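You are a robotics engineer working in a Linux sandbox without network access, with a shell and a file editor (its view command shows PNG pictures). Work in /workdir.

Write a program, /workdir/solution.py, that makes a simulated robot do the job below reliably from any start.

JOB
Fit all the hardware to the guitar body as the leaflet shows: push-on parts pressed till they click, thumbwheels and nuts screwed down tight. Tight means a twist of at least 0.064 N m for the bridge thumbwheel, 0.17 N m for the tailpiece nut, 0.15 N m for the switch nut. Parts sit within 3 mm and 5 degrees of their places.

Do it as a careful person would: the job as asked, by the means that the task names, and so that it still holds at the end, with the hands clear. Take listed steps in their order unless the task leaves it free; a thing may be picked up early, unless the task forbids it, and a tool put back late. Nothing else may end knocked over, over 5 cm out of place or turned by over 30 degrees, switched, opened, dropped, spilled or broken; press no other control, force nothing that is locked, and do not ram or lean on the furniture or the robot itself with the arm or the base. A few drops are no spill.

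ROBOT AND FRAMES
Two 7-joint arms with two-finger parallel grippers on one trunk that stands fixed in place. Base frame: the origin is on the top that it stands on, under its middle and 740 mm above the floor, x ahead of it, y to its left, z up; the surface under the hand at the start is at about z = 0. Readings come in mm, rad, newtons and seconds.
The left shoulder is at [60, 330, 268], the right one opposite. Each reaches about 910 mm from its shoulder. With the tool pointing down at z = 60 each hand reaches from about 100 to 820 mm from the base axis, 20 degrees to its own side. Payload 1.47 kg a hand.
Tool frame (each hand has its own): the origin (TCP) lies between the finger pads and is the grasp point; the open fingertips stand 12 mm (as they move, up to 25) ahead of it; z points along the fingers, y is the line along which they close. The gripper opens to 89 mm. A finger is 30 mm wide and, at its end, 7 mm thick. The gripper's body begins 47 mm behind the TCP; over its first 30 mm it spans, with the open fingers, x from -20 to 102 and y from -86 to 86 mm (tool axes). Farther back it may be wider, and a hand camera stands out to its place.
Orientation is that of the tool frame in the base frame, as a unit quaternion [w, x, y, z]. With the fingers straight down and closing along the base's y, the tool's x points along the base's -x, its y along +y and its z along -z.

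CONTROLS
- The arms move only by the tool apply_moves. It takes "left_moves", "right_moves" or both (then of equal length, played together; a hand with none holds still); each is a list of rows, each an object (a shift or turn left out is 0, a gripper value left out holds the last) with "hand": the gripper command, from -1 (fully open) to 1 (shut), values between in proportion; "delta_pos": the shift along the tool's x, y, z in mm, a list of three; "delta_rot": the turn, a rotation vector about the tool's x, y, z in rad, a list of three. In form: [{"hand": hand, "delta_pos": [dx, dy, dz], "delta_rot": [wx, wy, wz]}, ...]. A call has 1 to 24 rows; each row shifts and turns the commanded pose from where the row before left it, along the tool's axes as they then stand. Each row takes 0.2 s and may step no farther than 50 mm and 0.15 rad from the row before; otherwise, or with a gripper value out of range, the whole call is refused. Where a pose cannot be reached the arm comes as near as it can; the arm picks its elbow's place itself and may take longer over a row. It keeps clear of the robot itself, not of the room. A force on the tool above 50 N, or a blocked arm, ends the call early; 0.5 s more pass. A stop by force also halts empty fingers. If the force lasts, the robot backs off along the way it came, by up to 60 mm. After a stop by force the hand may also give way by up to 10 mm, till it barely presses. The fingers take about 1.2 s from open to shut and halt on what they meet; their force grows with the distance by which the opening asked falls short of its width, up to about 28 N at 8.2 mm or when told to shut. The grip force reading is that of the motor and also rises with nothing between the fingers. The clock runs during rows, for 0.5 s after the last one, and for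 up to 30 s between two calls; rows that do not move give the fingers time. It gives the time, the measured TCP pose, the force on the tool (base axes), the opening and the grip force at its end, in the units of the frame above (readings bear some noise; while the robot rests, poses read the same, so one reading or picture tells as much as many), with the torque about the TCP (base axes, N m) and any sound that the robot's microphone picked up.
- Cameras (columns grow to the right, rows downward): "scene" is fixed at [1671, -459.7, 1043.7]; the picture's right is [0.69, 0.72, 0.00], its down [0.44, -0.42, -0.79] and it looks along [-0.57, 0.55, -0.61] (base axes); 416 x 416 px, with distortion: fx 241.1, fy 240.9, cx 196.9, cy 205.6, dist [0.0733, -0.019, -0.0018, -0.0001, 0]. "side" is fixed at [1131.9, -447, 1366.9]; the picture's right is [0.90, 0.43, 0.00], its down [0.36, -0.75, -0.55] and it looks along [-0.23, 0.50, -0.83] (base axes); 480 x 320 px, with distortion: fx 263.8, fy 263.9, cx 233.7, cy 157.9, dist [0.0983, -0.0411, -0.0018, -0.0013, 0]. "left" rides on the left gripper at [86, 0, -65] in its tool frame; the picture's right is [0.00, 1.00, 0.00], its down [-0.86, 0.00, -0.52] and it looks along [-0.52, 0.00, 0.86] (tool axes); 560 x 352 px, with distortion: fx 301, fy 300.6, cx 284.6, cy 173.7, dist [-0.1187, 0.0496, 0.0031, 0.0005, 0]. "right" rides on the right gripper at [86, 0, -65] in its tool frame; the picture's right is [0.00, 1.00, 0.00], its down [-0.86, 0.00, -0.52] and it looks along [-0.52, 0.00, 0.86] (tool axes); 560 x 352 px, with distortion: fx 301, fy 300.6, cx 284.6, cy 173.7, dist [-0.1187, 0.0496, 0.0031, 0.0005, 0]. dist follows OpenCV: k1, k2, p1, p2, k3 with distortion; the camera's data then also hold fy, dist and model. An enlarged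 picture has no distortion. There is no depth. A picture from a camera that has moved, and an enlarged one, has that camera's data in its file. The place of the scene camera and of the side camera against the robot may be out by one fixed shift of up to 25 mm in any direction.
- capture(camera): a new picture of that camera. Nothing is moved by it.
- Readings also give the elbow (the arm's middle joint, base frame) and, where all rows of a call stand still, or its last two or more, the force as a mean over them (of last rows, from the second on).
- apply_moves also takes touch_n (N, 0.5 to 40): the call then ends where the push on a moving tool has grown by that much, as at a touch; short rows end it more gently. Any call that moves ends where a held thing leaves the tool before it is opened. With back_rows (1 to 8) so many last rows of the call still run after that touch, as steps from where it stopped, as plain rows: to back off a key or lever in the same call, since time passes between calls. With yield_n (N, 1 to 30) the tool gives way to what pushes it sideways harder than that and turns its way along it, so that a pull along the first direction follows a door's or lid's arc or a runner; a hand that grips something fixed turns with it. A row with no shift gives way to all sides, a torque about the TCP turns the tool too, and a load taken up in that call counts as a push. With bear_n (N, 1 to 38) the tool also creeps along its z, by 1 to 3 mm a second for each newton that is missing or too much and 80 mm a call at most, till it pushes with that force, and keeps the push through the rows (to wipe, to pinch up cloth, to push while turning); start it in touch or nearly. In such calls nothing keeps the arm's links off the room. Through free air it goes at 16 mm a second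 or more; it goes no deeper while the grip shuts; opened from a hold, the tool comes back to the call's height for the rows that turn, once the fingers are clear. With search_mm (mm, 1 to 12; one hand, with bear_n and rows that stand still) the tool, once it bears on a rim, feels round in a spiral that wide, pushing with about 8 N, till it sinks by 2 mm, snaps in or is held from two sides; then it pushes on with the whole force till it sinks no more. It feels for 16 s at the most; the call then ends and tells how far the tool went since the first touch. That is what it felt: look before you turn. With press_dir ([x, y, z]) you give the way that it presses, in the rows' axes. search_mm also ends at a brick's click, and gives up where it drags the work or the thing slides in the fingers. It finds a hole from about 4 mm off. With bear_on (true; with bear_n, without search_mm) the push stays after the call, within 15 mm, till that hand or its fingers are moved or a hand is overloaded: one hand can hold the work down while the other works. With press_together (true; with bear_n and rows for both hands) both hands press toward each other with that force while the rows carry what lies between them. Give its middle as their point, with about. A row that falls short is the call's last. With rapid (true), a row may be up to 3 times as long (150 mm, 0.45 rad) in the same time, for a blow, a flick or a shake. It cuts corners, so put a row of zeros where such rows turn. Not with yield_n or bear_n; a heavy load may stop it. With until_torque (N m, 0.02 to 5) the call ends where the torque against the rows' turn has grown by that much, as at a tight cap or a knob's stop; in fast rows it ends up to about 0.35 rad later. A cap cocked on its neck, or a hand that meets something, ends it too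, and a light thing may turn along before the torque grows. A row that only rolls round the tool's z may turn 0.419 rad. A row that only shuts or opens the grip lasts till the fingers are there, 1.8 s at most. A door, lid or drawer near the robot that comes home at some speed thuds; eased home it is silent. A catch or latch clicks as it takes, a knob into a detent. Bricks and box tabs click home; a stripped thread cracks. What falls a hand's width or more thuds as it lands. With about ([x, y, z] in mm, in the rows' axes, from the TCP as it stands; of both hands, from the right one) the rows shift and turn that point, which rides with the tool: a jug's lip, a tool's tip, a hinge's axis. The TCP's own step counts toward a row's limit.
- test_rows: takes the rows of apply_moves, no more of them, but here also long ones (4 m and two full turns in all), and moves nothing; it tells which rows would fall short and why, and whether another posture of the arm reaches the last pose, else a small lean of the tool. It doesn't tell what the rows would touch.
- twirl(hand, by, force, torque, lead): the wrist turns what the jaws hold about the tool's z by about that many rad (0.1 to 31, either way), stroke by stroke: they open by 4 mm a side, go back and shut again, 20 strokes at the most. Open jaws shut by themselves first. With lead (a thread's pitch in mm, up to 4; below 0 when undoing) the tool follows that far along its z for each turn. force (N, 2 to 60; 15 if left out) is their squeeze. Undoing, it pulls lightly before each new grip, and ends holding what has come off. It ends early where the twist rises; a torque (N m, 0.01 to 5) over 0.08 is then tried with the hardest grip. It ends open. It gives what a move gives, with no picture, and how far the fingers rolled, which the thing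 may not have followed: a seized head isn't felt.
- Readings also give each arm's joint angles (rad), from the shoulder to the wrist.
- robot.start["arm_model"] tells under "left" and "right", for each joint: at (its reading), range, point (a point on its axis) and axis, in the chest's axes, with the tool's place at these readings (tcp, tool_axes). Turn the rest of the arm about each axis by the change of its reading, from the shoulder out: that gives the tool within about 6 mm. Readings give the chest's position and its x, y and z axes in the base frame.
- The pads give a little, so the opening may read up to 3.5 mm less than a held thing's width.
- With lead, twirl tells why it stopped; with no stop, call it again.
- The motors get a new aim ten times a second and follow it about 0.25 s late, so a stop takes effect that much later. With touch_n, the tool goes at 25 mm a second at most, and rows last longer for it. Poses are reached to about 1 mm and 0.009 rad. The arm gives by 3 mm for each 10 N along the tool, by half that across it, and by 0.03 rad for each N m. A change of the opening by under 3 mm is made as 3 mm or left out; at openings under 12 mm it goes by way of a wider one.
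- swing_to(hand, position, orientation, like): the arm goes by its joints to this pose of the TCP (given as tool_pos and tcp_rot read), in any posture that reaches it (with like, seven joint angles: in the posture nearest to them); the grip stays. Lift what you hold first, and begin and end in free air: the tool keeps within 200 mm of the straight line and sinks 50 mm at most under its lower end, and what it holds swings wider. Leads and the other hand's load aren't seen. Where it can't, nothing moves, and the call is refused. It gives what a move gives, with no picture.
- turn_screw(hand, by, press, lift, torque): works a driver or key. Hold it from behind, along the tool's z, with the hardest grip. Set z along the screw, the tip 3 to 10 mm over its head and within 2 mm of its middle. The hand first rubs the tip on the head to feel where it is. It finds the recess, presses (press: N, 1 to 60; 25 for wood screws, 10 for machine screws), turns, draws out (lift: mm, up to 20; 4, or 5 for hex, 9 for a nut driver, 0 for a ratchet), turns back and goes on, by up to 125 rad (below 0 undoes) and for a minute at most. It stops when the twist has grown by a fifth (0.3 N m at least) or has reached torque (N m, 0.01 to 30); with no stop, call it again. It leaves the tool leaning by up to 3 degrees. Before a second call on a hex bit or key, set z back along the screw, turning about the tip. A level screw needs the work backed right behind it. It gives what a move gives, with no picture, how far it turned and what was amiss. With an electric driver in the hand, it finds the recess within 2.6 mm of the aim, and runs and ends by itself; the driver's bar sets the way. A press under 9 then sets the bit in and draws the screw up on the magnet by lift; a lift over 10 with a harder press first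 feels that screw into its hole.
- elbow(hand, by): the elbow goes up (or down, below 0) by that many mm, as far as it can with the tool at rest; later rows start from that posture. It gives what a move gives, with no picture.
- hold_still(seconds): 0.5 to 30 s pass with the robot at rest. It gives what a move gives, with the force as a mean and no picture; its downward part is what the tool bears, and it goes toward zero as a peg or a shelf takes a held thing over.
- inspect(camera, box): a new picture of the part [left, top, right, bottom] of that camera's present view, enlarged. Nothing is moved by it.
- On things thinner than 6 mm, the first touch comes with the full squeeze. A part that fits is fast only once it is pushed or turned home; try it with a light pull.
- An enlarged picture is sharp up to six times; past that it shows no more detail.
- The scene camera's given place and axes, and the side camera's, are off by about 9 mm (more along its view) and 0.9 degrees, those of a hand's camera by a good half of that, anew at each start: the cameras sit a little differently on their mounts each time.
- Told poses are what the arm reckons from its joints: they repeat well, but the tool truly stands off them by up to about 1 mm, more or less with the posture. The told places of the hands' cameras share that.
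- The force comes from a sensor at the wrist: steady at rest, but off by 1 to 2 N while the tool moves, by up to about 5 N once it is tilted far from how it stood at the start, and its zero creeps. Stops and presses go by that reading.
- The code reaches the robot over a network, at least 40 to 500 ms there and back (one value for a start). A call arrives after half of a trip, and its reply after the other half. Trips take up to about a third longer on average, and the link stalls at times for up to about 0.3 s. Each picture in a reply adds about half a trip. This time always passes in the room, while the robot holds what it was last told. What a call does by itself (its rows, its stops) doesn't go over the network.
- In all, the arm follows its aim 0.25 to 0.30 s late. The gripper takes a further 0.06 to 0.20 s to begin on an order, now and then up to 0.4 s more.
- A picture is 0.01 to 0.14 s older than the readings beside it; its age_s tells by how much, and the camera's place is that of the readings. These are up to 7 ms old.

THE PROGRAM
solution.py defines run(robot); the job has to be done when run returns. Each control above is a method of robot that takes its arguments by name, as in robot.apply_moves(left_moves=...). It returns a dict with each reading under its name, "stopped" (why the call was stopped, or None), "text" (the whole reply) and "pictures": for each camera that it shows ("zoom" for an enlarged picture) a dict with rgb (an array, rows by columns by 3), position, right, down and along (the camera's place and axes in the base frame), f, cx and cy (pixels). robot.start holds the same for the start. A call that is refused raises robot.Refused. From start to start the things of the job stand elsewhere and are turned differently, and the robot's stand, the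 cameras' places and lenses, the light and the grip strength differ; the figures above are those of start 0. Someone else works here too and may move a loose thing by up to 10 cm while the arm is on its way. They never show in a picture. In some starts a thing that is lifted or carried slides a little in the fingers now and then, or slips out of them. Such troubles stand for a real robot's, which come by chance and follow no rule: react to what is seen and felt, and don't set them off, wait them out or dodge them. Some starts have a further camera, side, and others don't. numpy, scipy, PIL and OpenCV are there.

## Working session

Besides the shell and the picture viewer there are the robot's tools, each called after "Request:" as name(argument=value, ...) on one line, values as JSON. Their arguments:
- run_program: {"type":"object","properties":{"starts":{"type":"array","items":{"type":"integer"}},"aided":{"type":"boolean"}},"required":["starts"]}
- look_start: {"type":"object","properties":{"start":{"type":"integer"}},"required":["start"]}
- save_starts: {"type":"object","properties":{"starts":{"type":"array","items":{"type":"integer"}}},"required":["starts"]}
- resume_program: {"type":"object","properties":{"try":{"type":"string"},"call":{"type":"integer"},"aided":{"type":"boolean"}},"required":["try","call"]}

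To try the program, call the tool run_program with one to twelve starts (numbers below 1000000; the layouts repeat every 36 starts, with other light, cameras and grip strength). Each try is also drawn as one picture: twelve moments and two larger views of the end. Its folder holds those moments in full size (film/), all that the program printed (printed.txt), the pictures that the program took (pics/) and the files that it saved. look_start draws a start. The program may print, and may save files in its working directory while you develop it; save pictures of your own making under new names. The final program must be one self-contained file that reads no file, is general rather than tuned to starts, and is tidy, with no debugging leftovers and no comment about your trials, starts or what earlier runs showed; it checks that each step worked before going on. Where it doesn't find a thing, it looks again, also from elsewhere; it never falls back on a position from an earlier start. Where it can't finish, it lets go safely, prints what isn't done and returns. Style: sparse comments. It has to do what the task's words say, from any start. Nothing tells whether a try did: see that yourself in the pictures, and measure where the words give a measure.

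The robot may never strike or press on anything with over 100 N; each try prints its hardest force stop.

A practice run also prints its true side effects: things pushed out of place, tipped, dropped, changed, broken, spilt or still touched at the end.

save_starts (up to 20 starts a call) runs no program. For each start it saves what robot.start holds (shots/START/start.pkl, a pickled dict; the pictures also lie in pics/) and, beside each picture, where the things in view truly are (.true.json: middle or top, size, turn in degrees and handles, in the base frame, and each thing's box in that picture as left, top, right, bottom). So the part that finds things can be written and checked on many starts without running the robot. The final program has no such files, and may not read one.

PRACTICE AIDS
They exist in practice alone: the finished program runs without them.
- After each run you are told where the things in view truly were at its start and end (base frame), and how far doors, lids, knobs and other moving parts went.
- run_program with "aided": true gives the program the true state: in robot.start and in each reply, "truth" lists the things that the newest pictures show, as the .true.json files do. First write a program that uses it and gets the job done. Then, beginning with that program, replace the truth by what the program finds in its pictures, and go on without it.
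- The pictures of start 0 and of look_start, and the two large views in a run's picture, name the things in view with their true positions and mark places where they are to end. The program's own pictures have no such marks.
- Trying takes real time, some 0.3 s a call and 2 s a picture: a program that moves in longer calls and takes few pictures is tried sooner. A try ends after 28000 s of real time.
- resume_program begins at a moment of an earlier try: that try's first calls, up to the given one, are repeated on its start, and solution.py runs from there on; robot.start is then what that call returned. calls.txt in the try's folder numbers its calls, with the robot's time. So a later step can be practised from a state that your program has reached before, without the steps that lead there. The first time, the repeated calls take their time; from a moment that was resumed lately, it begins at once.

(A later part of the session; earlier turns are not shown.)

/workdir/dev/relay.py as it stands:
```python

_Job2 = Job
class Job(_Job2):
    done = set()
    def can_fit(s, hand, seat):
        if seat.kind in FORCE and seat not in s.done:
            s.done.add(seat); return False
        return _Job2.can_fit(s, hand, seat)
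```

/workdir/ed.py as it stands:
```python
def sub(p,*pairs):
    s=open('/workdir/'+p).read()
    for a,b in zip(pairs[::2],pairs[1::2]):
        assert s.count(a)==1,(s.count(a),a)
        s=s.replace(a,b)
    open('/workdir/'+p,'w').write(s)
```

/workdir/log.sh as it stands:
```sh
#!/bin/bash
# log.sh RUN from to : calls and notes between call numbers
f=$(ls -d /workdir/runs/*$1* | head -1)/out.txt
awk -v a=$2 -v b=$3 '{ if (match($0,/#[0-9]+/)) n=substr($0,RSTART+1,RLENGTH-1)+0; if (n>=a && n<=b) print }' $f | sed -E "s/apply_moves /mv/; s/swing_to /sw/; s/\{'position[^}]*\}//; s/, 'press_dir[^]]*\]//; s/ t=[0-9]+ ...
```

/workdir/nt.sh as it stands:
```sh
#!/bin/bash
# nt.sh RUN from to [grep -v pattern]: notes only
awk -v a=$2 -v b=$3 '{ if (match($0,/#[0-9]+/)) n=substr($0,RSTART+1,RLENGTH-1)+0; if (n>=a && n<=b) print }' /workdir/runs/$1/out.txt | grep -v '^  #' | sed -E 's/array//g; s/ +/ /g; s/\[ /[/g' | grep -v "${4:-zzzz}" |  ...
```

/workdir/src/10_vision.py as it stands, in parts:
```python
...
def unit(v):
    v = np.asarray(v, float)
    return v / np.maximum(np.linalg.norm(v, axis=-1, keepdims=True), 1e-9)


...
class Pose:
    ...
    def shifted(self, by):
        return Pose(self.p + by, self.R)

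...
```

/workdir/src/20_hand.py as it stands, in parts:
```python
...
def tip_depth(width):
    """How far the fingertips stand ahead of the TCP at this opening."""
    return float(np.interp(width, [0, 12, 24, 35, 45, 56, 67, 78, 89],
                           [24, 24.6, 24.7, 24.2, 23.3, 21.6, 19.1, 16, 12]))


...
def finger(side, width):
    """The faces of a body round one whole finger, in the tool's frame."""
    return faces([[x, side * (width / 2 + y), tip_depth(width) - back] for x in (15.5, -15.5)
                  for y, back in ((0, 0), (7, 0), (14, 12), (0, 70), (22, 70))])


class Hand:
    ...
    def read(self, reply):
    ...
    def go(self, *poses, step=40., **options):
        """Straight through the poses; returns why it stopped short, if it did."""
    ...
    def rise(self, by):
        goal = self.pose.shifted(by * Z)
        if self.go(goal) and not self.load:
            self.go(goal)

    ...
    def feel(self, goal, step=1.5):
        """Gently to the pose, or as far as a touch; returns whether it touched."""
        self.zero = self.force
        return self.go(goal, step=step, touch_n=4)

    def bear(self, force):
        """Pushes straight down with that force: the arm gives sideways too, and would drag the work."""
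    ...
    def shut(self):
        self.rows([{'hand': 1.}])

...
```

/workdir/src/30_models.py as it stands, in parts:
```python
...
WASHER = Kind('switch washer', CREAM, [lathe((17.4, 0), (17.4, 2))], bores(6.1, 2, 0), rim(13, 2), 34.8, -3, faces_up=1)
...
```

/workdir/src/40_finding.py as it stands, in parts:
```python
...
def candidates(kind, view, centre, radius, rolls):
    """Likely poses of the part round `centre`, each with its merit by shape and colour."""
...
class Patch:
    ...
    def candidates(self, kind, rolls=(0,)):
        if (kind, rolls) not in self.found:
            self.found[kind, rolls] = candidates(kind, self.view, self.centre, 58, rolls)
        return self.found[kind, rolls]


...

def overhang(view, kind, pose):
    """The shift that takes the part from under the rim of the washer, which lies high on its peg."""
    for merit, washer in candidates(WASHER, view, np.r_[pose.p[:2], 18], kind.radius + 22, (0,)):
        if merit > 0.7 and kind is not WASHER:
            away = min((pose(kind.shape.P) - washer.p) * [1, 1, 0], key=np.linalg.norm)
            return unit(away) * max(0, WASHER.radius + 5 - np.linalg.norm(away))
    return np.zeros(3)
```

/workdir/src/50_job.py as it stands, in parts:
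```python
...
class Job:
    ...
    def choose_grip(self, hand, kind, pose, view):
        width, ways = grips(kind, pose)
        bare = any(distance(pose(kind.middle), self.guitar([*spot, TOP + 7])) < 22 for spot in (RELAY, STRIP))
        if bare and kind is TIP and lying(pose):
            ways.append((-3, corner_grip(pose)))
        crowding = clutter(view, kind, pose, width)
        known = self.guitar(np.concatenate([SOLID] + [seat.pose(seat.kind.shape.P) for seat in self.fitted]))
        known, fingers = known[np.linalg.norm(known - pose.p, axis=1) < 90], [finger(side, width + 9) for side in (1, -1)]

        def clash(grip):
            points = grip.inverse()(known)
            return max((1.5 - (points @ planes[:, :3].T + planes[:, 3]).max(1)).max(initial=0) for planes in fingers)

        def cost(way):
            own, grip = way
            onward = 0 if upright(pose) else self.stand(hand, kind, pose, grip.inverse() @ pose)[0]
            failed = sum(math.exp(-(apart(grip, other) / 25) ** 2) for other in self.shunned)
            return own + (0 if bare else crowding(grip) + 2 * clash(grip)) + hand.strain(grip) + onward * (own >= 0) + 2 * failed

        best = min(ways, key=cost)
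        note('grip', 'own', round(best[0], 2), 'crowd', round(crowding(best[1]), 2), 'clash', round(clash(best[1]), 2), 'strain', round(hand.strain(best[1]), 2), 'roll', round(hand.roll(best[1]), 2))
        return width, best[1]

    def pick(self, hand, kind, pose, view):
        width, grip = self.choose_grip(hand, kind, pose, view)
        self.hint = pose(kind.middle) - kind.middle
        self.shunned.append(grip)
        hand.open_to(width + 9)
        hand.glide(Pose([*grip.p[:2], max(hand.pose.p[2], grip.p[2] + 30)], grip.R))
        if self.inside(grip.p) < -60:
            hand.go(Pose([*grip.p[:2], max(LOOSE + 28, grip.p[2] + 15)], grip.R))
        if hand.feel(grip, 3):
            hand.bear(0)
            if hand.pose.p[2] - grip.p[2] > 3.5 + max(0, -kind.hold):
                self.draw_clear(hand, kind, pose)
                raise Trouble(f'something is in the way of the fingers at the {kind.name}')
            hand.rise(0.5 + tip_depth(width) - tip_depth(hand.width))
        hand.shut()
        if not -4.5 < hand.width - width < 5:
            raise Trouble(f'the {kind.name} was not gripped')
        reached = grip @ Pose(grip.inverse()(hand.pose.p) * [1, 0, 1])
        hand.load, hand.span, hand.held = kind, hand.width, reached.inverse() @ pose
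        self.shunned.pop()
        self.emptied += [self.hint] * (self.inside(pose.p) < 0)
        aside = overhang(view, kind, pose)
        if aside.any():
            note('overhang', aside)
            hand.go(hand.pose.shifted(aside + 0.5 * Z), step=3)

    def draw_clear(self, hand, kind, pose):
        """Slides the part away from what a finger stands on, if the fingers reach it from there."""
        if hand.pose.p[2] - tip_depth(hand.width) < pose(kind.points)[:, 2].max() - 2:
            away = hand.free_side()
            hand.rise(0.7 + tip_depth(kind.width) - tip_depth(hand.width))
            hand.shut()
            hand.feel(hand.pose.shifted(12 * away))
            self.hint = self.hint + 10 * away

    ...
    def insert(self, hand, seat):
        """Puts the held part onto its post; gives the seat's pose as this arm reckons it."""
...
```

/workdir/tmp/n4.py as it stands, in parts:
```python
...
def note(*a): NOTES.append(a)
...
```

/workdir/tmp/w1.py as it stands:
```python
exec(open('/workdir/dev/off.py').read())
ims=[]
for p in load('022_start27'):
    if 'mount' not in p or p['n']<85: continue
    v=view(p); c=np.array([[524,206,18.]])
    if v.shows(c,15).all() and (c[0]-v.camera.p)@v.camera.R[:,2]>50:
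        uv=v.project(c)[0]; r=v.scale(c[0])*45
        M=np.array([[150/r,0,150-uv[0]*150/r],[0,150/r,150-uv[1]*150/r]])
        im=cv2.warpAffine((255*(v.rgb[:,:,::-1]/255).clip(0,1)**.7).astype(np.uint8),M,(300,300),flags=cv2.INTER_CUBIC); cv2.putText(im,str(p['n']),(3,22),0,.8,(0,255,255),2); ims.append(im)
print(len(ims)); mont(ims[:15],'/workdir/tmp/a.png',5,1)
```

Request:
run_program(starts=[72,81,94,99,100,95,96,101])

```text
start 72: the program ran to its end; ended at 588 s after 323 calls; force stops 0; side effects: none; picture: runs/023_start72/film.png
truly, at the start (base frame, mm): guitar body middle [539.0, -35.0, 35.0], turned 93.0 degrees; saddle bridge middle [337.0, 300.0, 7.0], turned -180.0 degrees; tailpiece middle [438.0, 377.0, 15.0], turned 90.0 degrees; switch washer middle [520.0, 255.0, 19.0], turned 90.0 degrees; black pickup middle [659.0, -312.0, 22.0], turned -19.0 degrees; pickup ring middle [512.0, -319.0, 12.0], turned 87.0 degrees; cream pickup middle [613.0, -411.0, 22.0], turned 82.0 degrees; pickup ring middle [498.0, -441.0, 12.0], turned -167.0 degrees; bridge thumbwheel middle [520.0, 315.0, 12.0], turned 90.0 degrees; tailpiece nut middle [420.0, 266.0, 16.0], turned 131.0 degrees; bridge thumbwheel middle [534.0, 379.0, 12.0], turned 34.0 degrees; tailpiece nut middle [463.0, 264.0, 16.0], turned -105.0 degrees; volume knob middle [583.0, 264.0, 17.0], turned -42.0 degrees; volume knob middle [398.0, 461.0, 9.0], turned 62.0 degrees; tone knob middle [616.0, 346.0, 17.0], turned -65.0 degrees; tone knob middle [609.0, 473.0, 9.0], turned -96.0 degrees
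truly, at the end (base frame, mm): guitar body middle [538.0, -35.0, 35.0], turned 93.0 degrees; saddle bridge middle [541.0, -110.0, 59.0], turned 93.0 degrees; tailpiece middle [438.0, 377.0, 15.0], turned 90.0 degrees; switch washer middle [441.0, 90.0, 43.0], turned 140.0 degrees; black pickup middle [659.0, -312.0, 22.0], turned -19.0 degrees; pickup ring middle [512.0, -319.0, 12.0], turned 87.0 degrees; cream pickup middle [613.0, -411.0, 22.0], turned 82.0 degrees; pickup ring middle [498.0, -441.0, 12.0], turned -167.0 degrees; tailpiece nut middle [420.0, 266.0, 16.0], turned 131.0 degrees; tailpiece nut middle [463.0, 264.0, 16.0], turned -105.0 degrees; volume knob middle [583.0, 264.0, 17.0], turned -42.0 degrees; volume knob middle [398.0, 461.0, 9.0], turned 62.0 degrees; tone knob middle [616.0, 346.0, 17.0], turned -65.0 degrees; tone knob middle [609.0, 473.0, 9.0], turned -96.0 degrees; switch tip middle [442.0, 90.0, 70.0], turned 112.0 degrees; pickguard middle [417.0, -359.0, 20.0], turned 90.0 degrees
Not done: tailpiece not fitted; tailpiece nut not fitted; tailpiece nut not fitted; cream pickup not fitted; black pickup not fitted; pickup ring not fitted; pickup ring not fitted; pickguard not fitted; switch nut not fitted; black knob not fitted; black knob not fitted; orange knob not fitted; orange knob not fitted.

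start 81: the program ran to its end; ended at 787 s after 429 calls; force stops 0; side effects: none; picture: runs/023_start81/film.png
truly, at the start (base frame, mm): guitar body middle [537.0, -76.0, 35.0], turned 85.0 degrees; saddle bridge middle [405.0, 378.0, 7.0], turned 85.0 degrees; tailpiece middle [430.0, 258.0, 15.0], turned 2.0 degrees; switch washer middle [520.0, 205.0, 19.0], turned 90.0 degrees; black pickup middle [613.0, -369.0, 22.0], turned 96.0 degrees; pickup ring middle [512.0, -369.0, 12.0], turned 87.0 degrees; cream pickup middle [613.0, -461.0, 22.0], turned 82.0 degrees; pickup ring middle [497.0, -506.0, 12.0], turned -77.0 degrees; bridge thumbwheel middle [473.0, 274.0, 12.0], turned 173.0 degrees; tailpiece nut middle [464.0, 205.0, 16.0], turned 90.0 degrees; bridge thumbwheel middle [520.0, 323.0, 12.0], turned 90.0 degrees; tailpiece nut middle [477.0, 337.0, 16.0], turned 1.0 degrees; volume knob middle [630.0, 205.0, 17.0], turned 90.0 degrees; volume knob middle [623.0, 401.0, 9.0], turned 9.0 degrees; tone knob middle [447.0, 427.0, 9.0], turned -58.0 degrees; tone knob middle [575.0, 205.0, 17.0], turned 90.0 degrees
truly, at the end (base frame, mm): guitar body middle [537.0, -76.0, 35.0], turned 85.0 degrees; saddle bridge middle [529.0, -152.0, 59.0], turned 85.0 degrees; tailpiece middle [430.0, 258.0, 15.0], turned 1.0 degrees; switch washer middle [458.0, 60.0, 43.0], turned 123.0 degrees; black pickup middle [613.0, -369.0, 22.0], turned 96.0 degrees; pickup ring middle [512.0, -369.0, 12.0], turned 87.0 degrees; cream pickup middle [613.0, -461.0, 22.0], turned 82.0 degrees; pickup ring middle [497.0, -506.0, 12.0], turned -77.0 degrees; tailpiece nut middle [464.0, 205.0, 16.0], turned 90.0 degrees; bridge thumbwheel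 middle [492.0, -148.0, 47.0], turned -31.0 degrees; tailpiece nut middle [477.0, 337.0, 16.0], turned 1.0 degrees; volume knob middle [624.0, 402.0, 9.0], turned 9.0 degrees; tone knob middle [447.0, 427.0, 9.0], turned -58.0 degrees; tone knob middle [575.0, 204.0, 17.0], turned 90.0 degrees; switch nut middle [509.0, 392.0, 5.0], turned 56.0 degrees; switch tip middle [612.0, 368.0, 6.0], turned 85.0 degrees
Trying again: something is in the way of the fingers at the switch tip.
Trying again: something is in the way of the fingers at the switch tip.
Trying again: something is in the way of the fingers at the switch tip.
Trying again: something is in the way of the fingers at the switch tip.
Trying again: something is in the way of the fingers at the switch tip.
Trying again: something is in the way of the fingers at the switch tip.
Trying again: something is in the way of the fingers at the switch tip.
Trying again: something is in the way of the fingers at the switch tip.
Trying again: something is in the way of the fingers at the switch tip.
Stopping: the switch tip could not be fitted.
Not done: tailpiece not fitted; tailpiece nut not fitted; tailpiece nut not fitted; cream pickup not fitted; black pickup not fitted; pickup ring not fitted; pickup ring not fitted; pickguard not fitted; switch nut not fitted; switch tip not fitted; black knob not fitted; black knob not fitted; orange knob not fitted; orange knob not fitted.

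start 94: the program ran to its end; ended at 699 s after 372 calls; force stops 1, the hardest at 50 N; side effects: none; picture: runs/023_start94/film.png
truly, at the start (base frame, mm): guitar body middle [527.0, -81.0, 35.0], turned 90.0 degrees; saddle bridge middle [359.0, 148.0, 7.0], turned -86.0 degrees; tailpiece middle [452.0, 341.0, 15.0], turned 159.0 degrees; switch washer middle [520.0, 205.0, 19.0], turned 90.0 degrees; black pickup middle [637.0, -354.0, 22.0], turned 171.0 degrees; pickup ring middle [512.0, -369.0, 12.0], turned 87.0 degrees; cream pickup middle [613.0, -461.0, 22.0], turned 82.0 degrees; pickup ring middle [513.0, -483.0, 12.0], turned -139.0 degrees; bridge thumbwheel middle [520.0, 265.0, 12.0], turned 90.0 degrees; tailpiece nut middle [464.0, 205.0, 16.0], turned 90.0 degrees; bridge thumbwheel middle [520.0, 323.0, 12.0], turned 90.0 degrees; tailpiece nut middle [464.0, 261.0, 16.0], turned 90.0 degrees; volume knob middle [608.0, 200.0, 17.0], turned -155.0 degrees; volume knob middle [510.0, 379.0, 9.0], turned -104.0 degrees; tone knob middle [634.0, 413.0, 9.0], turned -49.0 degrees; tone knob middle [581.0, 416.0, 9.0], turned 11.0 degrees
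truly, at the end (base frame, mm): guitar body middle [527.0, -80.0, 35.0], turned 90.0 degrees; saddle bridge middle [525.0, -156.0, 59.0], turned 90.0 degrees; tailpiece middle [452.0, 341.0, 15.0], turned 159.0 degrees; switch washer middle [458.0, -96.0, 43.0], turned 121.0 degrees; black pickup middle [637.0, -354.0, 22.0], turned 171.0 degrees; pickup ring middle [512.0, -369.0, 12.0], turned 87.0 degrees; cream pickup middle [613.0, -461.0, 22.0], turned 82.0 degrees; pickup ring middle [513.0, -483.0, 12.0], turned -139.0 degrees; tailpiece nut middle [464.0, 205.0, 16.0], turned 90.0 degrees; bridge thumbwheel middle [489.0, -156.0, 47.0], turned -5.0 degrees; tailpiece nut middle [464.0, 261.0, 16.0], turned 90.0 degrees; pickguard middle [416.0, -409.0, 20.0], turned 90.0 degrees; pickup board middle [520.0, -415.0, 9.0], turned 90.0 degrees; fittings board middle [520.0, 265.0, 12.0], turned 90.0 degrees; guitar leaflet middle [201.0, -75.0, 133.0], turned 90.0 degrees
Trying again: the switch washer was not gripped.
Trying again: the switch washer was not gripped.
Trying again: the switch washer was not gripped.
Trying again: the switch washer was not gripped.
Trying again: the switch washer was not gripped.
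Trying again: the switch washer was not gripped.
Trying again: the switch washer was not gripped.
Trying again: the switch washer was not gripped.
Trying again: the switch washer was not gripped.
Stopping: the switch washer could not be fitted.
Not done: tailpiece not fitted; tailpiece nut not fitted; tailpiece nut not fitted; cream pickup not fitted; black pickup not fitted; pickup ring not fitted; pickup ring not fitted; pickguard not fitted; switch washer not fitted; switch nut not fitted; switch tip not fitted; black knob not fitted; black knob not fitted; orange knob not fitted; orange knob not fitted.

start 99: the program ran to its end; ended at 535 s after 236 calls; force stops 0; side effects: none; picture: runs/023_start99/film.png
truly, at the start (base frame, mm): guitar body middle [530.0, -66.0, 35.0], turned 93.0 degrees; saddle bridge middle [400.0, 254.0, 16.0], turned 47.0 degrees; tailpiece middle [438.0, 327.0, 15.0], turned 90.0 degrees; switch washer middle [520.0, 205.0, 19.0], turned 90.0 degrees; black pickup middle [647.0, -359.0, 22.0], turned 15.0 degrees; pickup ring middle [542.0, -356.0, 12.0], turned 3.0 degrees; cream pickup middle [620.0, -465.0, 22.0], turned 80.0 degrees; pickup ring middle [489.0, -512.0, 11.0], turned -79.0 degrees; bridge thumbwheel middle [520.0, 265.0, 12.0], turned 90.0 degrees; tailpiece nut middle [464.0, 205.0, 16.0], turned 90.0 degrees; bridge thumbwheel middle [538.0, 216.0, 12.0], turned -119.0 degrees; tailpiece nut middle [476.0, 274.0, 16.0], turned 169.0 degrees; volume knob middle [636.0, 283.0, 17.0], turned -104.0 degrees; volume knob middle [523.0, 404.0, 9.0], turned -175.0 degrees; tone knob middle [414.0, 412.0, 9.0], turned -128.0 degrees; tone knob middle [577.0, 416.0, 9.0], turned 40.0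 degrees
truly, at the end (base frame, mm): guitar body middle [529.0, -65.0, 35.0], turned 93.0 degrees; saddle bridge middle [532.0, -142.0, 59.0], turned -86.0 degrees; tailpiece middle [438.0, 327.0, 15.0], turned 90.0 degrees; black pickup middle [647.0, -359.0, 22.0], turned 15.0 degrees; pickup ring middle [542.0, -356.0, 12.0], turned 3.0 degrees; cream pickup middle [620.0, -465.0, 22.0], turned 80.0 degrees; pickup ring middle [489.0, -512.0, 11.0], turned -79.0 degrees; bridge thumbwheel middle [496.0, -143.0, 47.0], turned 62.0 degrees; bridge thumbwheel middle [570.0, -139.0, 47.0], turned -180.0 degrees; pickguard middle [425.0, -406.0, 20.0], turned 88.0 degrees; pickup board middle [528.0, -416.0, 9.0], turned 88.0 degrees; fittings board middle [520.0, 265.0, 12.0], turned 90.0 degrees
Trying again: the thumbwheel was not gripped.
Stopping: no loose switch washer is to be seen.
Not done: tailpiece not fitted; tailpiece nut not fitted; tailpiece nut not fitted; cream pickup not fitted; black pickup not fitted; pickup ring not fitted; pickup ring not fitted; pickguard not fitted; switch washer not fitted; switch nut not fitted; switch tip not fitted; black knob not fitted; black knob not fitted; orange knob not fitted; orange knob not fitted.

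start 100: the program ran to its end; ended at 620 s after 326 calls; force stops 0; side effects: none; picture: runs/023_start100/film.png
truly, at the start (base frame, mm): guitar body middle [534.0, -69.0, 35.0], turned 93.0 degrees; saddle bridge middle [371.0, 214.0, 13.0], turned -159.0 degrees; tailpiece middle [438.0, 327.0, 15.0], turned 90.0 degrees; switch washer middle [520.0, 205.0, 19.0], turned 90.0 degrees; black pickup middle [641.0, -367.0, 22.0], turned 179.0 degrees; pickup ring middle [512.0, -369.0, 12.0], turned 87.0 degrees; cream pickup middle [613.0, -461.0, 22.0], turned 82.0 degrees; pickup ring middle [512.0, -461.0, 12.0], turned 92.0 degrees; bridge thumbwheel middle [519.0, 238.0, 12.0], turned 56.0 degrees; tailpiece nut middle [464.0, 205.0, 16.0], turned 90.0 degrees; bridge thumbwheel middle [520.0, 323.0, 12.0], turned 90.0 degrees; tailpiece nut middle [464.0, 261.0, 16.0], turned 90.0 degrees; volume knob middle [593.0, 200.0, 17.0], turned -62.0 degrees; volume knob middle [557.0, 427.0, 9.0], turned 165.0 degrees; tone knob middle [389.0, 401.0, 9.0], turned 67.0 degrees; tone knob middle [625.0, 320.0, 17.0], turned 36.0 degrees
truly, at the end (base frame, mm): guitar body middle [534.0, -69.0, 35.0], turned 93.0 degrees; saddle bridge middle [537.0, -145.0, 59.0], turned -87.0 degrees; tailpiece middle [438.0, 327.0, 15.0], turned 90.0 degrees; switch washer middle [436.0, 55.0, 43.0], turned 125.0 degrees; black pickup middle [641.0, -367.0, 22.0], turned 179.0 degrees; pickup ring middle [512.0, -369.0, 12.0], turned 87.0 degrees; cream pickup middle [613.0, -461.0, 22.0], turned 82.0 degrees; pickup ring middle [512.0, -461.0, 12.0], turned 92.0 degrees; tailpiece nut middle [464.0, 205.0, 16.0], turned 90.0 degrees;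 tailpiece nut middle [464.0, 261.0, 16.0], turned 90.0 degrees; volume knob middle [593.0, 200.0, 17.0], turned -62.0 degrees; volume knob middle [557.0, 427.0, 9.0], turned 165.0 degrees; tone knob middle [389.0, 401.0, 9.0], turned 67.0 degrees; tone knob middle [625.0, 320.0, 17.0], turned 36.0 degrees; switch tip middle [437.0, 55.0, 70.0], turned 98.0 degrees; pickguard middle [416.0, -409.0, 20.0], turned 90.0 degrees
Trying again: the bridge was not gripped.
Not done: tailpiece not fitted; tailpiece nut not fitted; tailpiece nut not fitted; cream pickup not fitted; black pickup not fitted; pickup ring not fitted; pickup ring not fitted; pickguard not fitted; switch nut not fitted; black knob not fitted; black knob not fitted; orange knob not fitted; orange knob not fitted.

start 95: the program ran to its end; ended at 687 s after 343 calls; force stops 0; side effects: none; picture: runs/023_start95/film.png
truly, at the start (base frame, mm): guitar body middle [515.0, -76.0, 35.0], turned 90.0 degrees; saddle bridge middle [403.0, 193.0, 16.0], turned -14.0 degrees; tailpiece middle [438.0, 327.0, 15.0], turned 90.0 degrees; switch washer middle [520.0, 205.0, 19.0], turned 90.0 degrees; black pickup middle [613.0, -369.0, 22.0], turned 96.0 degrees; pickup ring middle [512.0, -369.0, 12.0], turned 87.0 degrees; cream pickup middle [613.0, -461.0, 22.0], turned 82.0 degrees; pickup ring middle [500.0, -508.0, 12.0], turned 172.0 degrees; bridge thumbwheel middle [520.0, 265.0, 12.0], turned 90.0 degrees; tailpiece nut middle [464.0, 205.0, 16.0], turned 90.0 degrees; bridge thumbwheel middle [524.0, 343.0, 12.0], turned -1.0 degrees; tailpiece nut middle [455.0, 262.0, 16.0], turned 14.0 degrees; volume knob middle [449.0, 403.0, 9.0], turned 138.0 degrees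; volume knob middle [606.0, 359.0, 17.0], turned 67.0 degrees; tone knob middle [573.0, 313.0, 17.0], turned -32.0 degrees; tone knob middle [575.0, 205.0, 17.0], turned 90.0 degrees
truly, at the end (base frame, mm): guitar body middle [515.0, -76.0, 35.0], turned 90.0 degrees; saddle bridge middle [515.0, -151.0, 59.0], turned -90.0 degrees; tailpiece middle [438.0, 327.0, 15.0], turned 90.0 degrees; switch washer middle [434.0, -110.0, 43.0], turned 134.0 degrees; black pickup middle [613.0, -369.0, 22.0], turned 96.0 degrees; pickup ring middle [512.0, -369.0, 12.0], turned 87.0 degrees; cream pickup middle [613.0, -461.0, 22.0], turned 82.0 degrees; pickup ring middle [500.0, -508.0, 12.0], turned 172.0 degrees; tailpiece nut middle [464.0, 205.0, 16.0], turned 90.0 degrees; bridge thumbwheel middle [477.0, -151.0, 47.0], turned -126.0 degrees; tailpiece nut middle [455.0, 262.0, 16.0], turned 14.0 degrees; pickguard middle [416.0, -409.0, 20.0], turned 90.0 degrees; pickup board middle [520.0, -415.0, 9.0], turned 90.0 degrees; fittings board middle [520.0, 265.0, 12.0], turned 90.0 degrees; guitar leaflet middle [219.0, -52.0, 133.0], turned 82.0 degrees
Trying again: the switch washer was not gripped.
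Trying again: the switch washer was not gripped.
Trying again: the switch washer was not gripped.
Trying again: the switch washer was not gripped.
Trying again: the switch washer was not gripped.
Trying again: the switch washer was not gripped.
Trying again: the switch washer was not gripped.
Trying again: the switch washer was not gripped.
Trying again: the switch washer was not gripped.
Stopping: the switch washer could not be fitted.
Not done: tailpiece not fitted; tailpiece nut not fitted; tailpiece nut not fitted; cream pickup not fitted; black pickup not fitted; pickup ring not fitted; pickup ring not fitted; pickguard not fitted; switch washer not fitted; switch nut not fitted; switch tip not fitted; black knob not fitted; black knob not fitted; orange knob not fitted; orange knob not fitted.

start 96: the program ran to its end; ended at 611 s after 282 calls; force stops 0; side effects: none; picture: runs/023_start96/film.png
truly, at the start (base frame, mm): guitar body middle [525.0, -64.0, 35.0], turned 87.0 degrees; saddle bridge middle [368.0, 194.0, 14.0], turned -95.0 degrees; tailpiece middle [433.0, 343.0, 15.0], turned 101.0 degrees; switch washer middle [520.0, 205.0, 19.0], turned 90.0 degrees; black pickup middle [640.0, -368.0, 22.0], turned 45.0 degrees; pickup ring middle [512.0, -369.0, 12.0], turned 87.0 degrees; cream pickup middle [613.0, -461.0, 22.0], turned 82.0 degrees; pickup ring middle [483.0, -517.0, 11.0], turned 131.0 degrees; bridge thumbwheel middle [512.0, 279.0, 12.0], turned 139.0 degrees; tailpiece nut middle [464.0, 205.0, 16.0], turned 90.0 degrees; bridge thumbwheel middle [520.0, 323.0, 12.0], turned 90.0 degrees; tailpiece nut middle [461.0, 245.0, 16.0], turned 100.0 degrees; volume knob middle [607.0, 213.0, 17.0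], turned -91.0 degrees; volume knob middle [629.0, 398.0, 9.0], turned 152.0 degrees; tone knob middle [442.0, 394.0, 9.0], turned 67.0 degrees; tone knob middle [576.0, 317.0, 17.0], turned 158.0 degrees
truly, at the end (base frame, mm): guitar body middle [525.0, -64.0, 35.0], turned 87.0 degrees; saddle bridge middle [519.0, -139.0, 59.0], turned -93.0 degrees; tailpiece middle [433.0, 343.0, 15.0], turned 101.0 degrees; switch washer middle [441.0, 69.0, 43.0], turned 129.0 degrees; black pickup middle [640.0, -368.0, 22.0], turned 45.0 degrees; pickup ring middle [512.0, -369.0, 12.0], turned 87.0 degrees; cream pickup middle [613.0, -461.0, 22.0], turned 82.0 degrees; pickup ring middle [483.0, -517.0, 11.0], turned 131.0 degrees; tailpiece nut middle [464.0, 205.0, 16.0], turned 90.0 degrees; tailpiece nut middle [461.0, 245.0, 16.0], turned 100.0 degrees; tone knob middle [442.0, 394.0, 9.0], turned 67.0 degrees; switch tip middle [441.0, 69.0, 70.0], turned 99.0 degrees; pickguard middle [417.0, -409.0, 20.0], turned 90.0 degrees; pickup board middle [520.0, -415.0, 9.0], turned 90.0 degrees; fittings board middle [520.0, 265.0, 12.0], turned 90.0 degrees
Not done: tailpiece not fitted; tailpiece nut not fitted; tailpiece nut not fitted; cream pickup not fitted; black pickup not fitted; pickup ring not fitted; pickup ring not fitted; pickguard not fitted; switch nut not fitted; black knob not fitted; black knob not fitted; orange knob not fitted; orange knob not fitted.

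start 101: the program ran to its end; ended at 629 s after 324 calls; force stops 1, the hardest at 50 N; side effects: none; picture: runs/023_start101/film.png
truly, at the start (base frame, mm): guitar body middle [530.0, 26.0, 35.0], turned 88.0 degrees; saddle bridge middle [368.0, 321.0, 14.0], turned 55.0 degrees; tailpiece middle [438.0, 427.0, 15.0], turned 90.0 degrees; switch washer middle [520.0, 305.0, 19.0], turned 90.0 degrees; black pickup middle [614.0, -264.0, 22.0], turned 100.0 degrees; pickup ring middle [513.0, -271.0, 12.0], turned 91.0 degrees; cream pickup middle [620.0, -356.0, 22.0], turned 86.0 degrees; pickup ring middle [492.0, -411.0, 12.0], turned 33.0 degrees; bridge thumbwheel middle [520.0, 365.0, 12.0], turned 90.0 degrees; tailpiece nut middle [464.0, 305.0, 16.0], turned 90.0 degrees; bridge thumbwheel middle [520.0, 423.0, 12.0], turned 90.0 degrees; tailpiece nut middle [434.0, 379.0, 16.0], turned 166.0 degrees; volume knob middle [439.0, 507.0, 9.0], turned 8.0 degrees; volume knob middle [514.0, 502.0, 9.0], turned -122.0 degrees; tone knob middle [598.0, 496.0, 9.0], turned 140.0 degrees; tone knob middle [393.0, 497.0, 9.0], turned 27.0 degrees
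truly, at the end (base frame, mm): guitar body middle [530.0, 26.0, 35.0], turned 88.0 degrees; saddle bridge middle [526.0, -50.0, 59.0], turned 88.0 degrees; tailpiece middle [438.0, 427.0, 15.0], turned 90.0 degrees; switch washer middle [446.0, 21.0, 43.0], turned 132.0 degrees; black pickup middle [614.0, -264.0, 22.0], turned 100.0 degrees; pickup ring middle [513.0, -271.0, 12.0], turned 91.0 degrees; cream pickup middle [620.0, -356.0, 22.0], turned 86.0 degrees; pickup ring middle [492.0, -411.0, 12.0], turned 33.0 degrees; bridge thumbwheel middle [489.0, -49.0, 47.0], turned 32.0 degrees; tailpiece nut middle [464.0, 305.0, 16.0], turned 90.0 degrees; tailpiece nut middle [434.0, 379.0, 16.0], turned 166.0 degrees; pickguard middle [420.0, -317.0, 20.0], turned 94.0 degrees; fittings board middle [520.0, 365.0, 12.0], turned 90.0 degrees; pickup board middle [524.0, -316.0, 9.0], turned 94.0 degrees
Trying again: the switch washer was not gripped.
Trying again: the switch washer was not gripped.
Trying again: the switch washer was not gripped.
Trying again: the switch washer was not gripped.
Trying again: the switch washer was not gripped.
Trying again: the switch washer was not gripped.
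Trying again: the switch washer was not gripped.
Trying again: the switch washer was not gripped.
Trying again: the switch washer was not gripped.
Stopping: the switch washer could not be fitted.
Not done: tailpiece not fitted; tailpiece nut not fitted; tailpiece nut not fitted; cream pickup not fitted; black pickup not fitted; pickup ring not fitted; pickup ring not fitted; pickguard not fitted; switch washer not fitted; switch nut not fitted; switch tip not fitted; black knob not fitted; black knob not fitted; orange knob not fitted; orange knob not fitted.
```

```bash
cd /workdir; a=$(grep -n 'identify switch tip' runs/023_start81/out.txt | head -1 | sed -E 's/.*#([0-9]+) .*/\1/'); ./log.sh 023_start81 $a $((a+17)); ./nt.sh 023_start81 $a 500 | grep 'free\|identify'; echo; ./nt.sh 023_start99 52 130 'guitar'
```

```text
#253 identify switch tip 0.9 [] [602.52 370.02 6.2 ] tilt 1.57
#253 grip own 0.15 crowd 3.43 clash 0.0 strain 0.0 roll -0.12
 #254 mvl p=[602.5,370.0,113.8] F=[0.1,0.2,-0.2] w=21.6 
 #255 mvl p=[596.7,369.9,113.7] F=[0.1,0.2,-0.3] w=21.6 
 #256 mvl p=[597.5,370.4,74.1] F=[-0.3,0.3,-1.1] w=21.6 
 #257 mvl T p=[597.4,370.5,33.1] F=[-0.5,-0.1,0.8] w=22.1 STOP:row 16 touch 
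 #258 mvl p=[597.6,370.7,33.0] F=[-1.0,0.0,6.2] w=22.1 
#258 free side [-0.09 -0.1 0.01]
 #259 mvl p=[596.7,370.0,33.0] F=[-0.3,0.6,0.5] w=21.6 
 #260 mvl p=[596.7,370.0,33.0] F=[-0.5,0.4,0.2] w=21.6 
 #261 mvl p=[597.8,370.4,36.2] F=[-0.3,0.4,3.2] w=0.0 g=22.0 
 #262 mvl T p=[597.9,374.3,36.4] F=[-0.2,-0.1,0.5] w=0.0 g=23.0 STOP:row 5 the held thing left the tool 
Trying again: something is in the way of the fingers at the switch tip.
 #263 mvl p=[597.9,374.4,36.9] F=[-0.4,0.1,1.4] w=7.9 
 #264 mvl p=[597.4,374.6,112.8] F=[-0.2,0.5,-0.7] w=7.9 
 #265 mvl p=[597.3,374.7,166.0] F=[-0.2,0.1,-0.4] w=7.9 
 #266 swl p=[551.9,375.0,164.8] F=[0.3,0.0,-0.1] w=7.9 
 #267 mvl p=[552.8,376.0,162.4] F=[0.2,0.0,-0.2] w=7.9 
#268 above [(0.93,([604.,369.,5.])),(0.53,([599.,370.,8.])),(0.37,([600.,369.,3.]))]
#268 grip own 0.0 crowd 3.28 clash 0.0 strain 0.0 roll -0.13
 #269 mvl p=[552.7,375.9,162.3] F=[0.2,-0.3,0.1] w=22.1 
 #270 swl p=[604.4,368.9,164.5] F=[-0.4,0.2,-0.3] w=22.1 
#253 identify switch tip 0.9 [] [602.52 370.02 6.2 ] tilt 1.57
#258 free side [-0.09 -0.1 0.01]
#272 identify switch tip 0.91 [] [604.4 369.19 6.2 ] tilt 1.57
#278 free side [-0.09 -0.12 -0. ]
#293 identify switch tip 0.9 [] [605.57 369.28 6.2 ] tilt 1.57
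#299 free side [0.09 0.01 -0.02]
#314 identify switch tip 0.86 [] [606.3 368.98 6.2 ] tilt 1.57
#321 free side [0.21 0.06 -0.01]
#336 identify switch tip 0.88 [] [607.62 368.6 6.2 ] tilt 1.57
#341 free side [-0.1 -0.08 -0.01]
#354 identify switch tip 0.88 [] [609. 366.23 6.2 ] tilt 1.57
#359 free side [-0.12 -0.14 0.01]
#373 identify switch tip 0.87 [] [609.45 366.63 6.2 ] tilt 1.57
#378 free side [-0.12 -0.16 0.02]
#392 identify switch tip 0.87 [] [610.07 366.94 6.2 ] tilt 1.57
#398 free side [-0.13 -0.08 0.01]
#413 identify switch tip 0.87 [] [610.34 367.33 6.2 ] tilt 1.57
#418 free side [-0.1 -0.1 -0. ]

#52 == thumbwheel [-76. 37. 42.6]
#52 lead thumbwheel [519.71 265.26 6.4 ] 0.89
#54 above [(0.99, ([520., 265., 12.]))]
#54 grip own 0.0 crowd 0.01 clash 0.0 strain 0.0 roll -0.12
#58 identify thumbwheel 0.92 [0.22 0.22 0.38 0.39 0.16] [519.72 265.61 11.75] tilt 0.0
#58 grip own 0.0 crowd 0.02 clash 0.0 strain 0.0 roll -0.12
Trying again: the thumbwheel was not gripped.
#68 above []
#71 lead thumbwheel [583.77 323.8 3.7 ] 0.9
#73 above [(0.98, ([583., 323., 12.]))]
#73 grip own 0.0 crowd 0.03 clash 0.0 strain 0.0 roll 0.01
#77 identify thumbwheel 0.94 [0.32 0.21 0.41 0.42 0.16] [583.43 323.31 11.75] tilt 0.0
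#77 grip own 0.0 crowd 0.03 clash 0.0 strain 0.0 roll 0.01
#86 held [0.17 0.22 0.51] -0.0 0.91 [0.56 0.23 0.13] 0.0 0.91
#89 probe [0. 0.] off [0.29 -0.17] proud 0.7
#100 check proud [-0.01 -0.05 1.06] support 0.79 colour 0.04
#100 == thumbwheel [-76. -37. 42.6]
#100 lead thumbwheel [537.6 216.26 7.63] 0.79
#103 above [(0.77, ([538., 216., 12.]))]
#103 grip own 0.15 crowd 0.62 clash 0.0 strain 0.01 roll 0.49
#107 identify thumbwheel 0.78 [0.34 0.19 0.34 0.34 0.17] [537.74 216.57 11.75] tilt 0.0
#107 grip own 0.15 crowd 0.61 clash 0.0 strain 0.01 roll 0.49
#112 overhang [10.14 7.09 -0. ]
#118 set down 41.97428425078513
#125 above [(0.98, ([449., -80., 46.]))]
#125 grip own 0.0 crowd 0.01 clash 0.0 strain 0.0 roll -0.05
#129 identify thumbwheel 0.89 [0.37 0.16 0.32 0.42 0.16] [448.64 -80.15 45.75] tilt 0.0
#129 grip own 0.0 crowd 0.01 clash 0.0 strain 0.0 roll -0.05
```

```bash
cd /workdir && ./log.sh 023_start99 107 115 | grep -v 'grip own'; ./nt.sh 023_start99 185 240 'guitar\|grip own' | cut -c1-120 | head -20; sed -e "s/022_start27/023_start99/; s/p\['n'\]<85/p['n']<100/" tmp/w1.py > tmp/w2.py; python3 tmp/w2.py;  for r in 72 81 100 96 94 95 101; do echo $r; a=$(grep -n 'identify switch washer' runs/023_start$r/out.txt | sed -n 2p | sed -E 's/.*#([0-9]+) .*/\1/'); ./log.sh 023_start$r $((a+3)) $((a+7)) | grep -v '^Try'; done
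```

```text
#107 identify thumbwheel 0.78 [0.34 0.19 0.34 0.34 0.17] [537.74 216.57 11.75] tilt 0.0
 #108 mvl p=[537.6,216.3,113.5] F=[0.0,0.2,0.4] w=32.4 
 #109 mvl p=[542.6,218.7,113.5] F=[0.0,0.1,0.0] w=32.4 
 #110 mvl p=[543.3,217.9,74.4] F=[0.1,-0.3,0.1] w=32.4 
 #111 mvl T p=[543.3,217.8,35.2] F=[0.1,0.2,0.4] w=32.4 
 #112 mvl p=[543.0,217.4,35.3] F=[-0.1,-0.2,0.7] w=22.0 g=28.5 
#112 overhang [10.14 7.09 -0. ]
 #113 mvl p=[553.2,224.7,35.1] F=[-0.3,-0.1,0.8] w=22.0 g=28.2 
 #114 mvl p=[553.0,224.8,115.3] F=[0.1,-0.1,-0.1] w=22.0 g=27.7 
 #115 mvl p=[452.7,-84.0,115.9] F=[0.2,0.1,-0.4] w=22.0 g=27.9 
#186 above []
#230 lead switch washer [474.35 266.59 -1.79] 0.45
#233 above [(np.float64(0.08), ([478., 272., 1.]))]
#233 lead switch washer [516.59 -34.69 36.83] 0.38
#235 above []
Stopping: no loose switch washer is to be seen.
Not done: tailpiece not fitted; tailpiece nut not fitted; tailpiece nut not fitted; cream pickup not fitted; black picku
11
72
 #237 mvl T p=[455.8,-47.9,65.2] F=[0.0,-0.5,0.9] w=44.5 STOP:row 18 touch 
 #238 mvl p=[455.7,-47.8,66.1] F=[0.1,-0.6,0.3] w=44.5 
 #239 mvl p=[455.8,-47.8,66.2] F=[0.2,-0.6,0.7] w=34.3 g=28.1 
 #240 mvl p=[456.1,-47.6,112.4] F=[0.0,-0.3,-0.4] w=34.3 g=27.8 
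 #241 mvl p=[440.9,89.3,112.5] F=[0.3,-0.4,0.1] w=34.3 g=28.5 
81
 #225 mvl T p=[456.2,-78.4,65.6] F=[-0.2,0.6,0.5] w=44.4 STOP:row 18 touch 
 #226 mvl p=[456.2,-78.4,66.5] F=[0.1,0.1,-0.2] w=44.4 
 #227 mvl p=[456.2,-78.4,66.6] F=[0.1,0.0,0.3] w=34.8 g=27.8 
 #228 mvl p=[456.5,-78.4,113.1] F=[0.0,-0.1,-0.1] w=34.8 g=27.9 
 #229 mvl p=[459.7,60.2,112.9] F=[0.1,0.1,-0.3] w=34.8 g=27.8 
100
 #229 mvl T p=[451.7,-81.7,65.0] F=[0.2,0.6,0.1] w=44.3 STOP:row 17 touch 
 #230 mvl p=[451.7,-81.7,65.8] F=[0.3,0.5,-0.8] w=44.3 
 #231 mvl p=[451.7,-81.6,66.0] F=[0.4,0.7,-0.3] w=34.7 g=27.9 
 #232 mvl p=[452.1,-81.5,112.1] F=[0.4,0.6,-0.7] w=34.7 g=27.7 
 #233 mvl p=[435.1,54.6,112.8] F=[0.6,0.8,-0.6] w=34.7 g=28.0 
96
 #201 mvl T p=[443.4,-68.8,65.7] F=[-0.7,0.0,0.9] w=44.5 STOP:row 17 touch 
 #202 mvl p=[443.5,-68.7,66.7] F=[-0.5,-0.2,-0.1] w=44.5 
 #203 mvl p=[443.5,-68.7,66.8] F=[-0.3,-0.1,0.4] w=34.8 g=28.1 
 #204 mvl p=[442.9,-68.5,113.0] F=[-0.4,0.0,-0.1] w=34.8 g=27.6 
 #205 mvl p=[440.8,69.8,113.4] F=[-0.3,-0.3,0.0] w=34.8 g=27.6 
94
 #227 mvl T p=[446.1,-89.9,66.6] F=[0.1,0.2,1.4] w=44.3 STOP:row 18 touch 
 #228 mvl p=[446.0,-90.1,67.7] F=[0.4,-0.1,0.1] w=44.3 
 #229 mvl p=[445.8,-90.3,69.2] F=[-0.6,-0.4,4.0] w=0.0 g=22.2 
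 #230 mvl p=[445.4,-90.3,70.0] F=[-0.2,-0.5,4.4] w=6.5 
 #231 mvl p=[445.6,-90.1,112.1] F=[0.6,-0.8,0.1] w=6.5 
95
 #199 mvl T p=[433.3,-85.0,65.9] F=[-0.4,-0.4,0.9] w=44.8 STOP:row 17 touch 
 #200 mvl p=[433.1,-85.0,67.1] F=[-0.3,-0.3,0.2] w=44.8 
 #201 mvl p=[433.6,-85.1,68.6] F=[0.3,0.3,3.4] w=0.0 g=22.1 
 #202 mvl p=[432.4,-85.7,69.1] F=[-0.6,-0.8,3.5] w=7.6 
 #203 mvl p=[432.6,-83.8,112.1] F=[-0.3,-0.2,-0.2] w=8.1 
101
 #177 mvl T p=[446.8,18.2,65.9] F=[-0.3,-0.5,0.6] w=44.5 STOP:row 18 touch 
 #178 mvl p=[446.8,18.2,67.1] F=[-0.3,-0.6,0.3] w=44.5 
 #179 mvl p=[446.9,17.5,68.5] F=[-0.9,-1.0,4.3] w=0.0 g=22.0 
 #180 mvl p=[446.9,17.6,69.3] F=[0.0,-0.5,2.1] w=8.0 
 #181 mvl p=[446.3,18.1,112.2] F=[-0.4,-0.4,-0.1] w=8.0 
```

View /workdir/tmp/a.png

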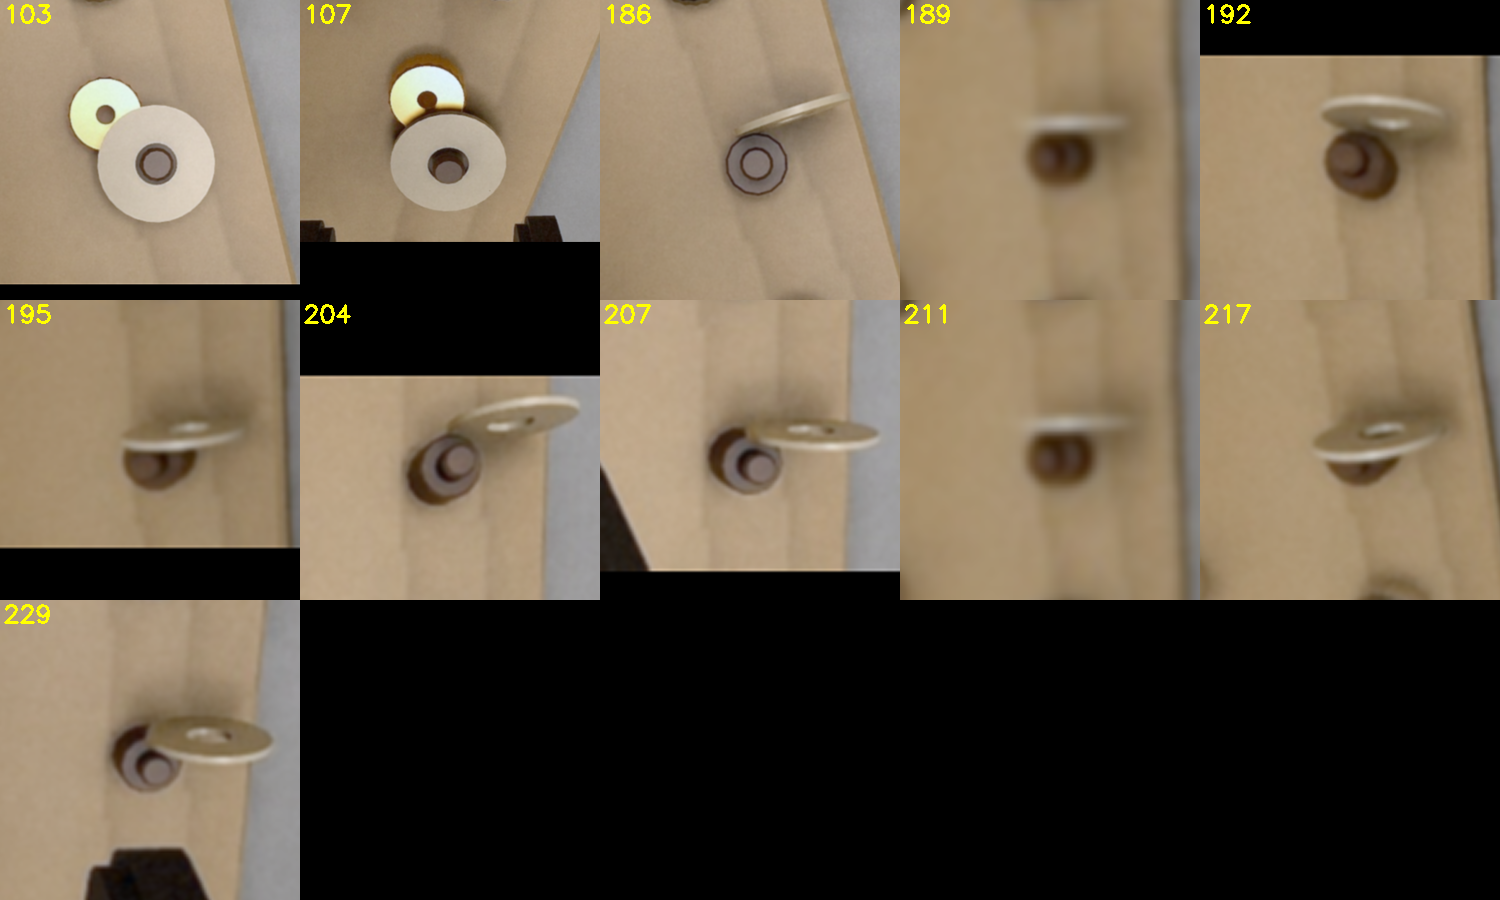

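```bash
cd /workdir && cat > tmp/e.py <<'E'
import sys; sys.path.insert(0,'/workdir')
from ed import sub
s=open('src/40_finding.py').read(); i=s.index('def overhang')
open('src/40_finding.py','w').write(s[:i]+'''def washer_near(view, kind, pose):
    """The poses of the washer if it is by this part: it lies high on its peg and may overhang it."""
    found = candidates(WASHER, view, np.r_[pose.p[:2], 18], kind.radius + 22, (0,))
    return [Pose([*washer.p[:2], 18]) for merit, washer in found[:1] if merit > 0.7 and kind is not WASHER]
''')
sub('src/50_job.py',
"""        known, fingers = known[np.linalg.norm(known - pose.p, axis=1) < 90], [finger(side, width + 9) for side in (1, -1)]
""","""        known = np.concatenate([known[np.linalg.norm(known - pose.p, axis=1) < 90]]
                               + [washer(WASHER.shape.P) for washer in washer_near(view, kind, pose)])
        fingers = [finger(side, width + gap) for side in (1, -1) for gap in (0, 9)]
""",
"""            hand.rise(0.5 + tip_depth(width) - tip_depth(hand.width))
        hand.shut()
""","""            if kind is WASHER:
                hand.bear(4)
            else:
                hand.rise(0.5 + tip_depth(width) - tip_depth(hand.width))
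        hand.shut()
""",
"""        aside = overhang(view, kind, pose)
        if aside.any():
            note('overhang', aside)
            hand.go(hand.pose.shifted(aside + 0.5 * Z), step=3)
""","""        for washer in washer_near(view, kind, pose):
            away = min((pose(kind.shape.P) - washer.p) * [1, 1, 0], key=np.linalg.norm)
            note('overhang', away)
            hand.go(hand.pose.shifted(unit(away) * max(0, WASHER.radius + 5 - np.linalg.norm(away)) + 0.5 * Z), step=3)
""",
"""        \"\"\"Slides the part away from what a finger stands on, if the fingers reach it from there.\"\"\"
""","""        \"\"\"Pushes the part away from what a finger stands on, if that finger reaches it from there.\"\"\"
""",
"""            hand.rise(0.7 + tip_depth(kind.width) - tip_depth(hand.width))
            hand.shut()
            hand.feel(hand.pose.shifted(12 * away))
""","""            hand.go(hand.pose.shifted(17 * away + 0.3 * Z), step=2, touch_n=15)
""")
E
python3 tmp/e.py; ./mk.sh 'ONLY=[0,1,11,13]; FORCE=[WASHER]' dev/relay.py; for r in 94 101; do grep -B1 -A1 'passed its limit' runs/023_start$r/out.txt | cut -c1-170; done
```

```text
  #337 t=645 apply_moves l  p=[454.4, -88.7, 67.6] F=[0.4, -0.2, 0.6] Mz=0.01 w=44.6 g=0.1 e=491/0.0  
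  #338 t=646 apply_moves l  p=[455.0, -88.8, 69.4] F=[0.2, -0.1, 2.3] Mz=0.02 w=0.0 g=14.5 e=492/0.0 STOP:row 1 the force on the tool passed its limit at 50 N (the readin
Trying again: the switch washer was not gripped.
  #207 t=441 apply_moves l  p=[451.0, 23.4, 66.3] F=[0.0, -0.4, 0.1] Mz=0.0 w=43.5 g=0.1 e=528/-0.0  
  #208 t=442 apply_moves l  p=[452.2, 23.0, 69.6] F=[-0.1, 0.4, 3.8] Mz=0.01 w=19.5 g=0.6 e=529/-0.0 STOP:row 1 the force on the tool passed its limit at 50 N (the readin
Trying again: the switch washer was not gripped.
```

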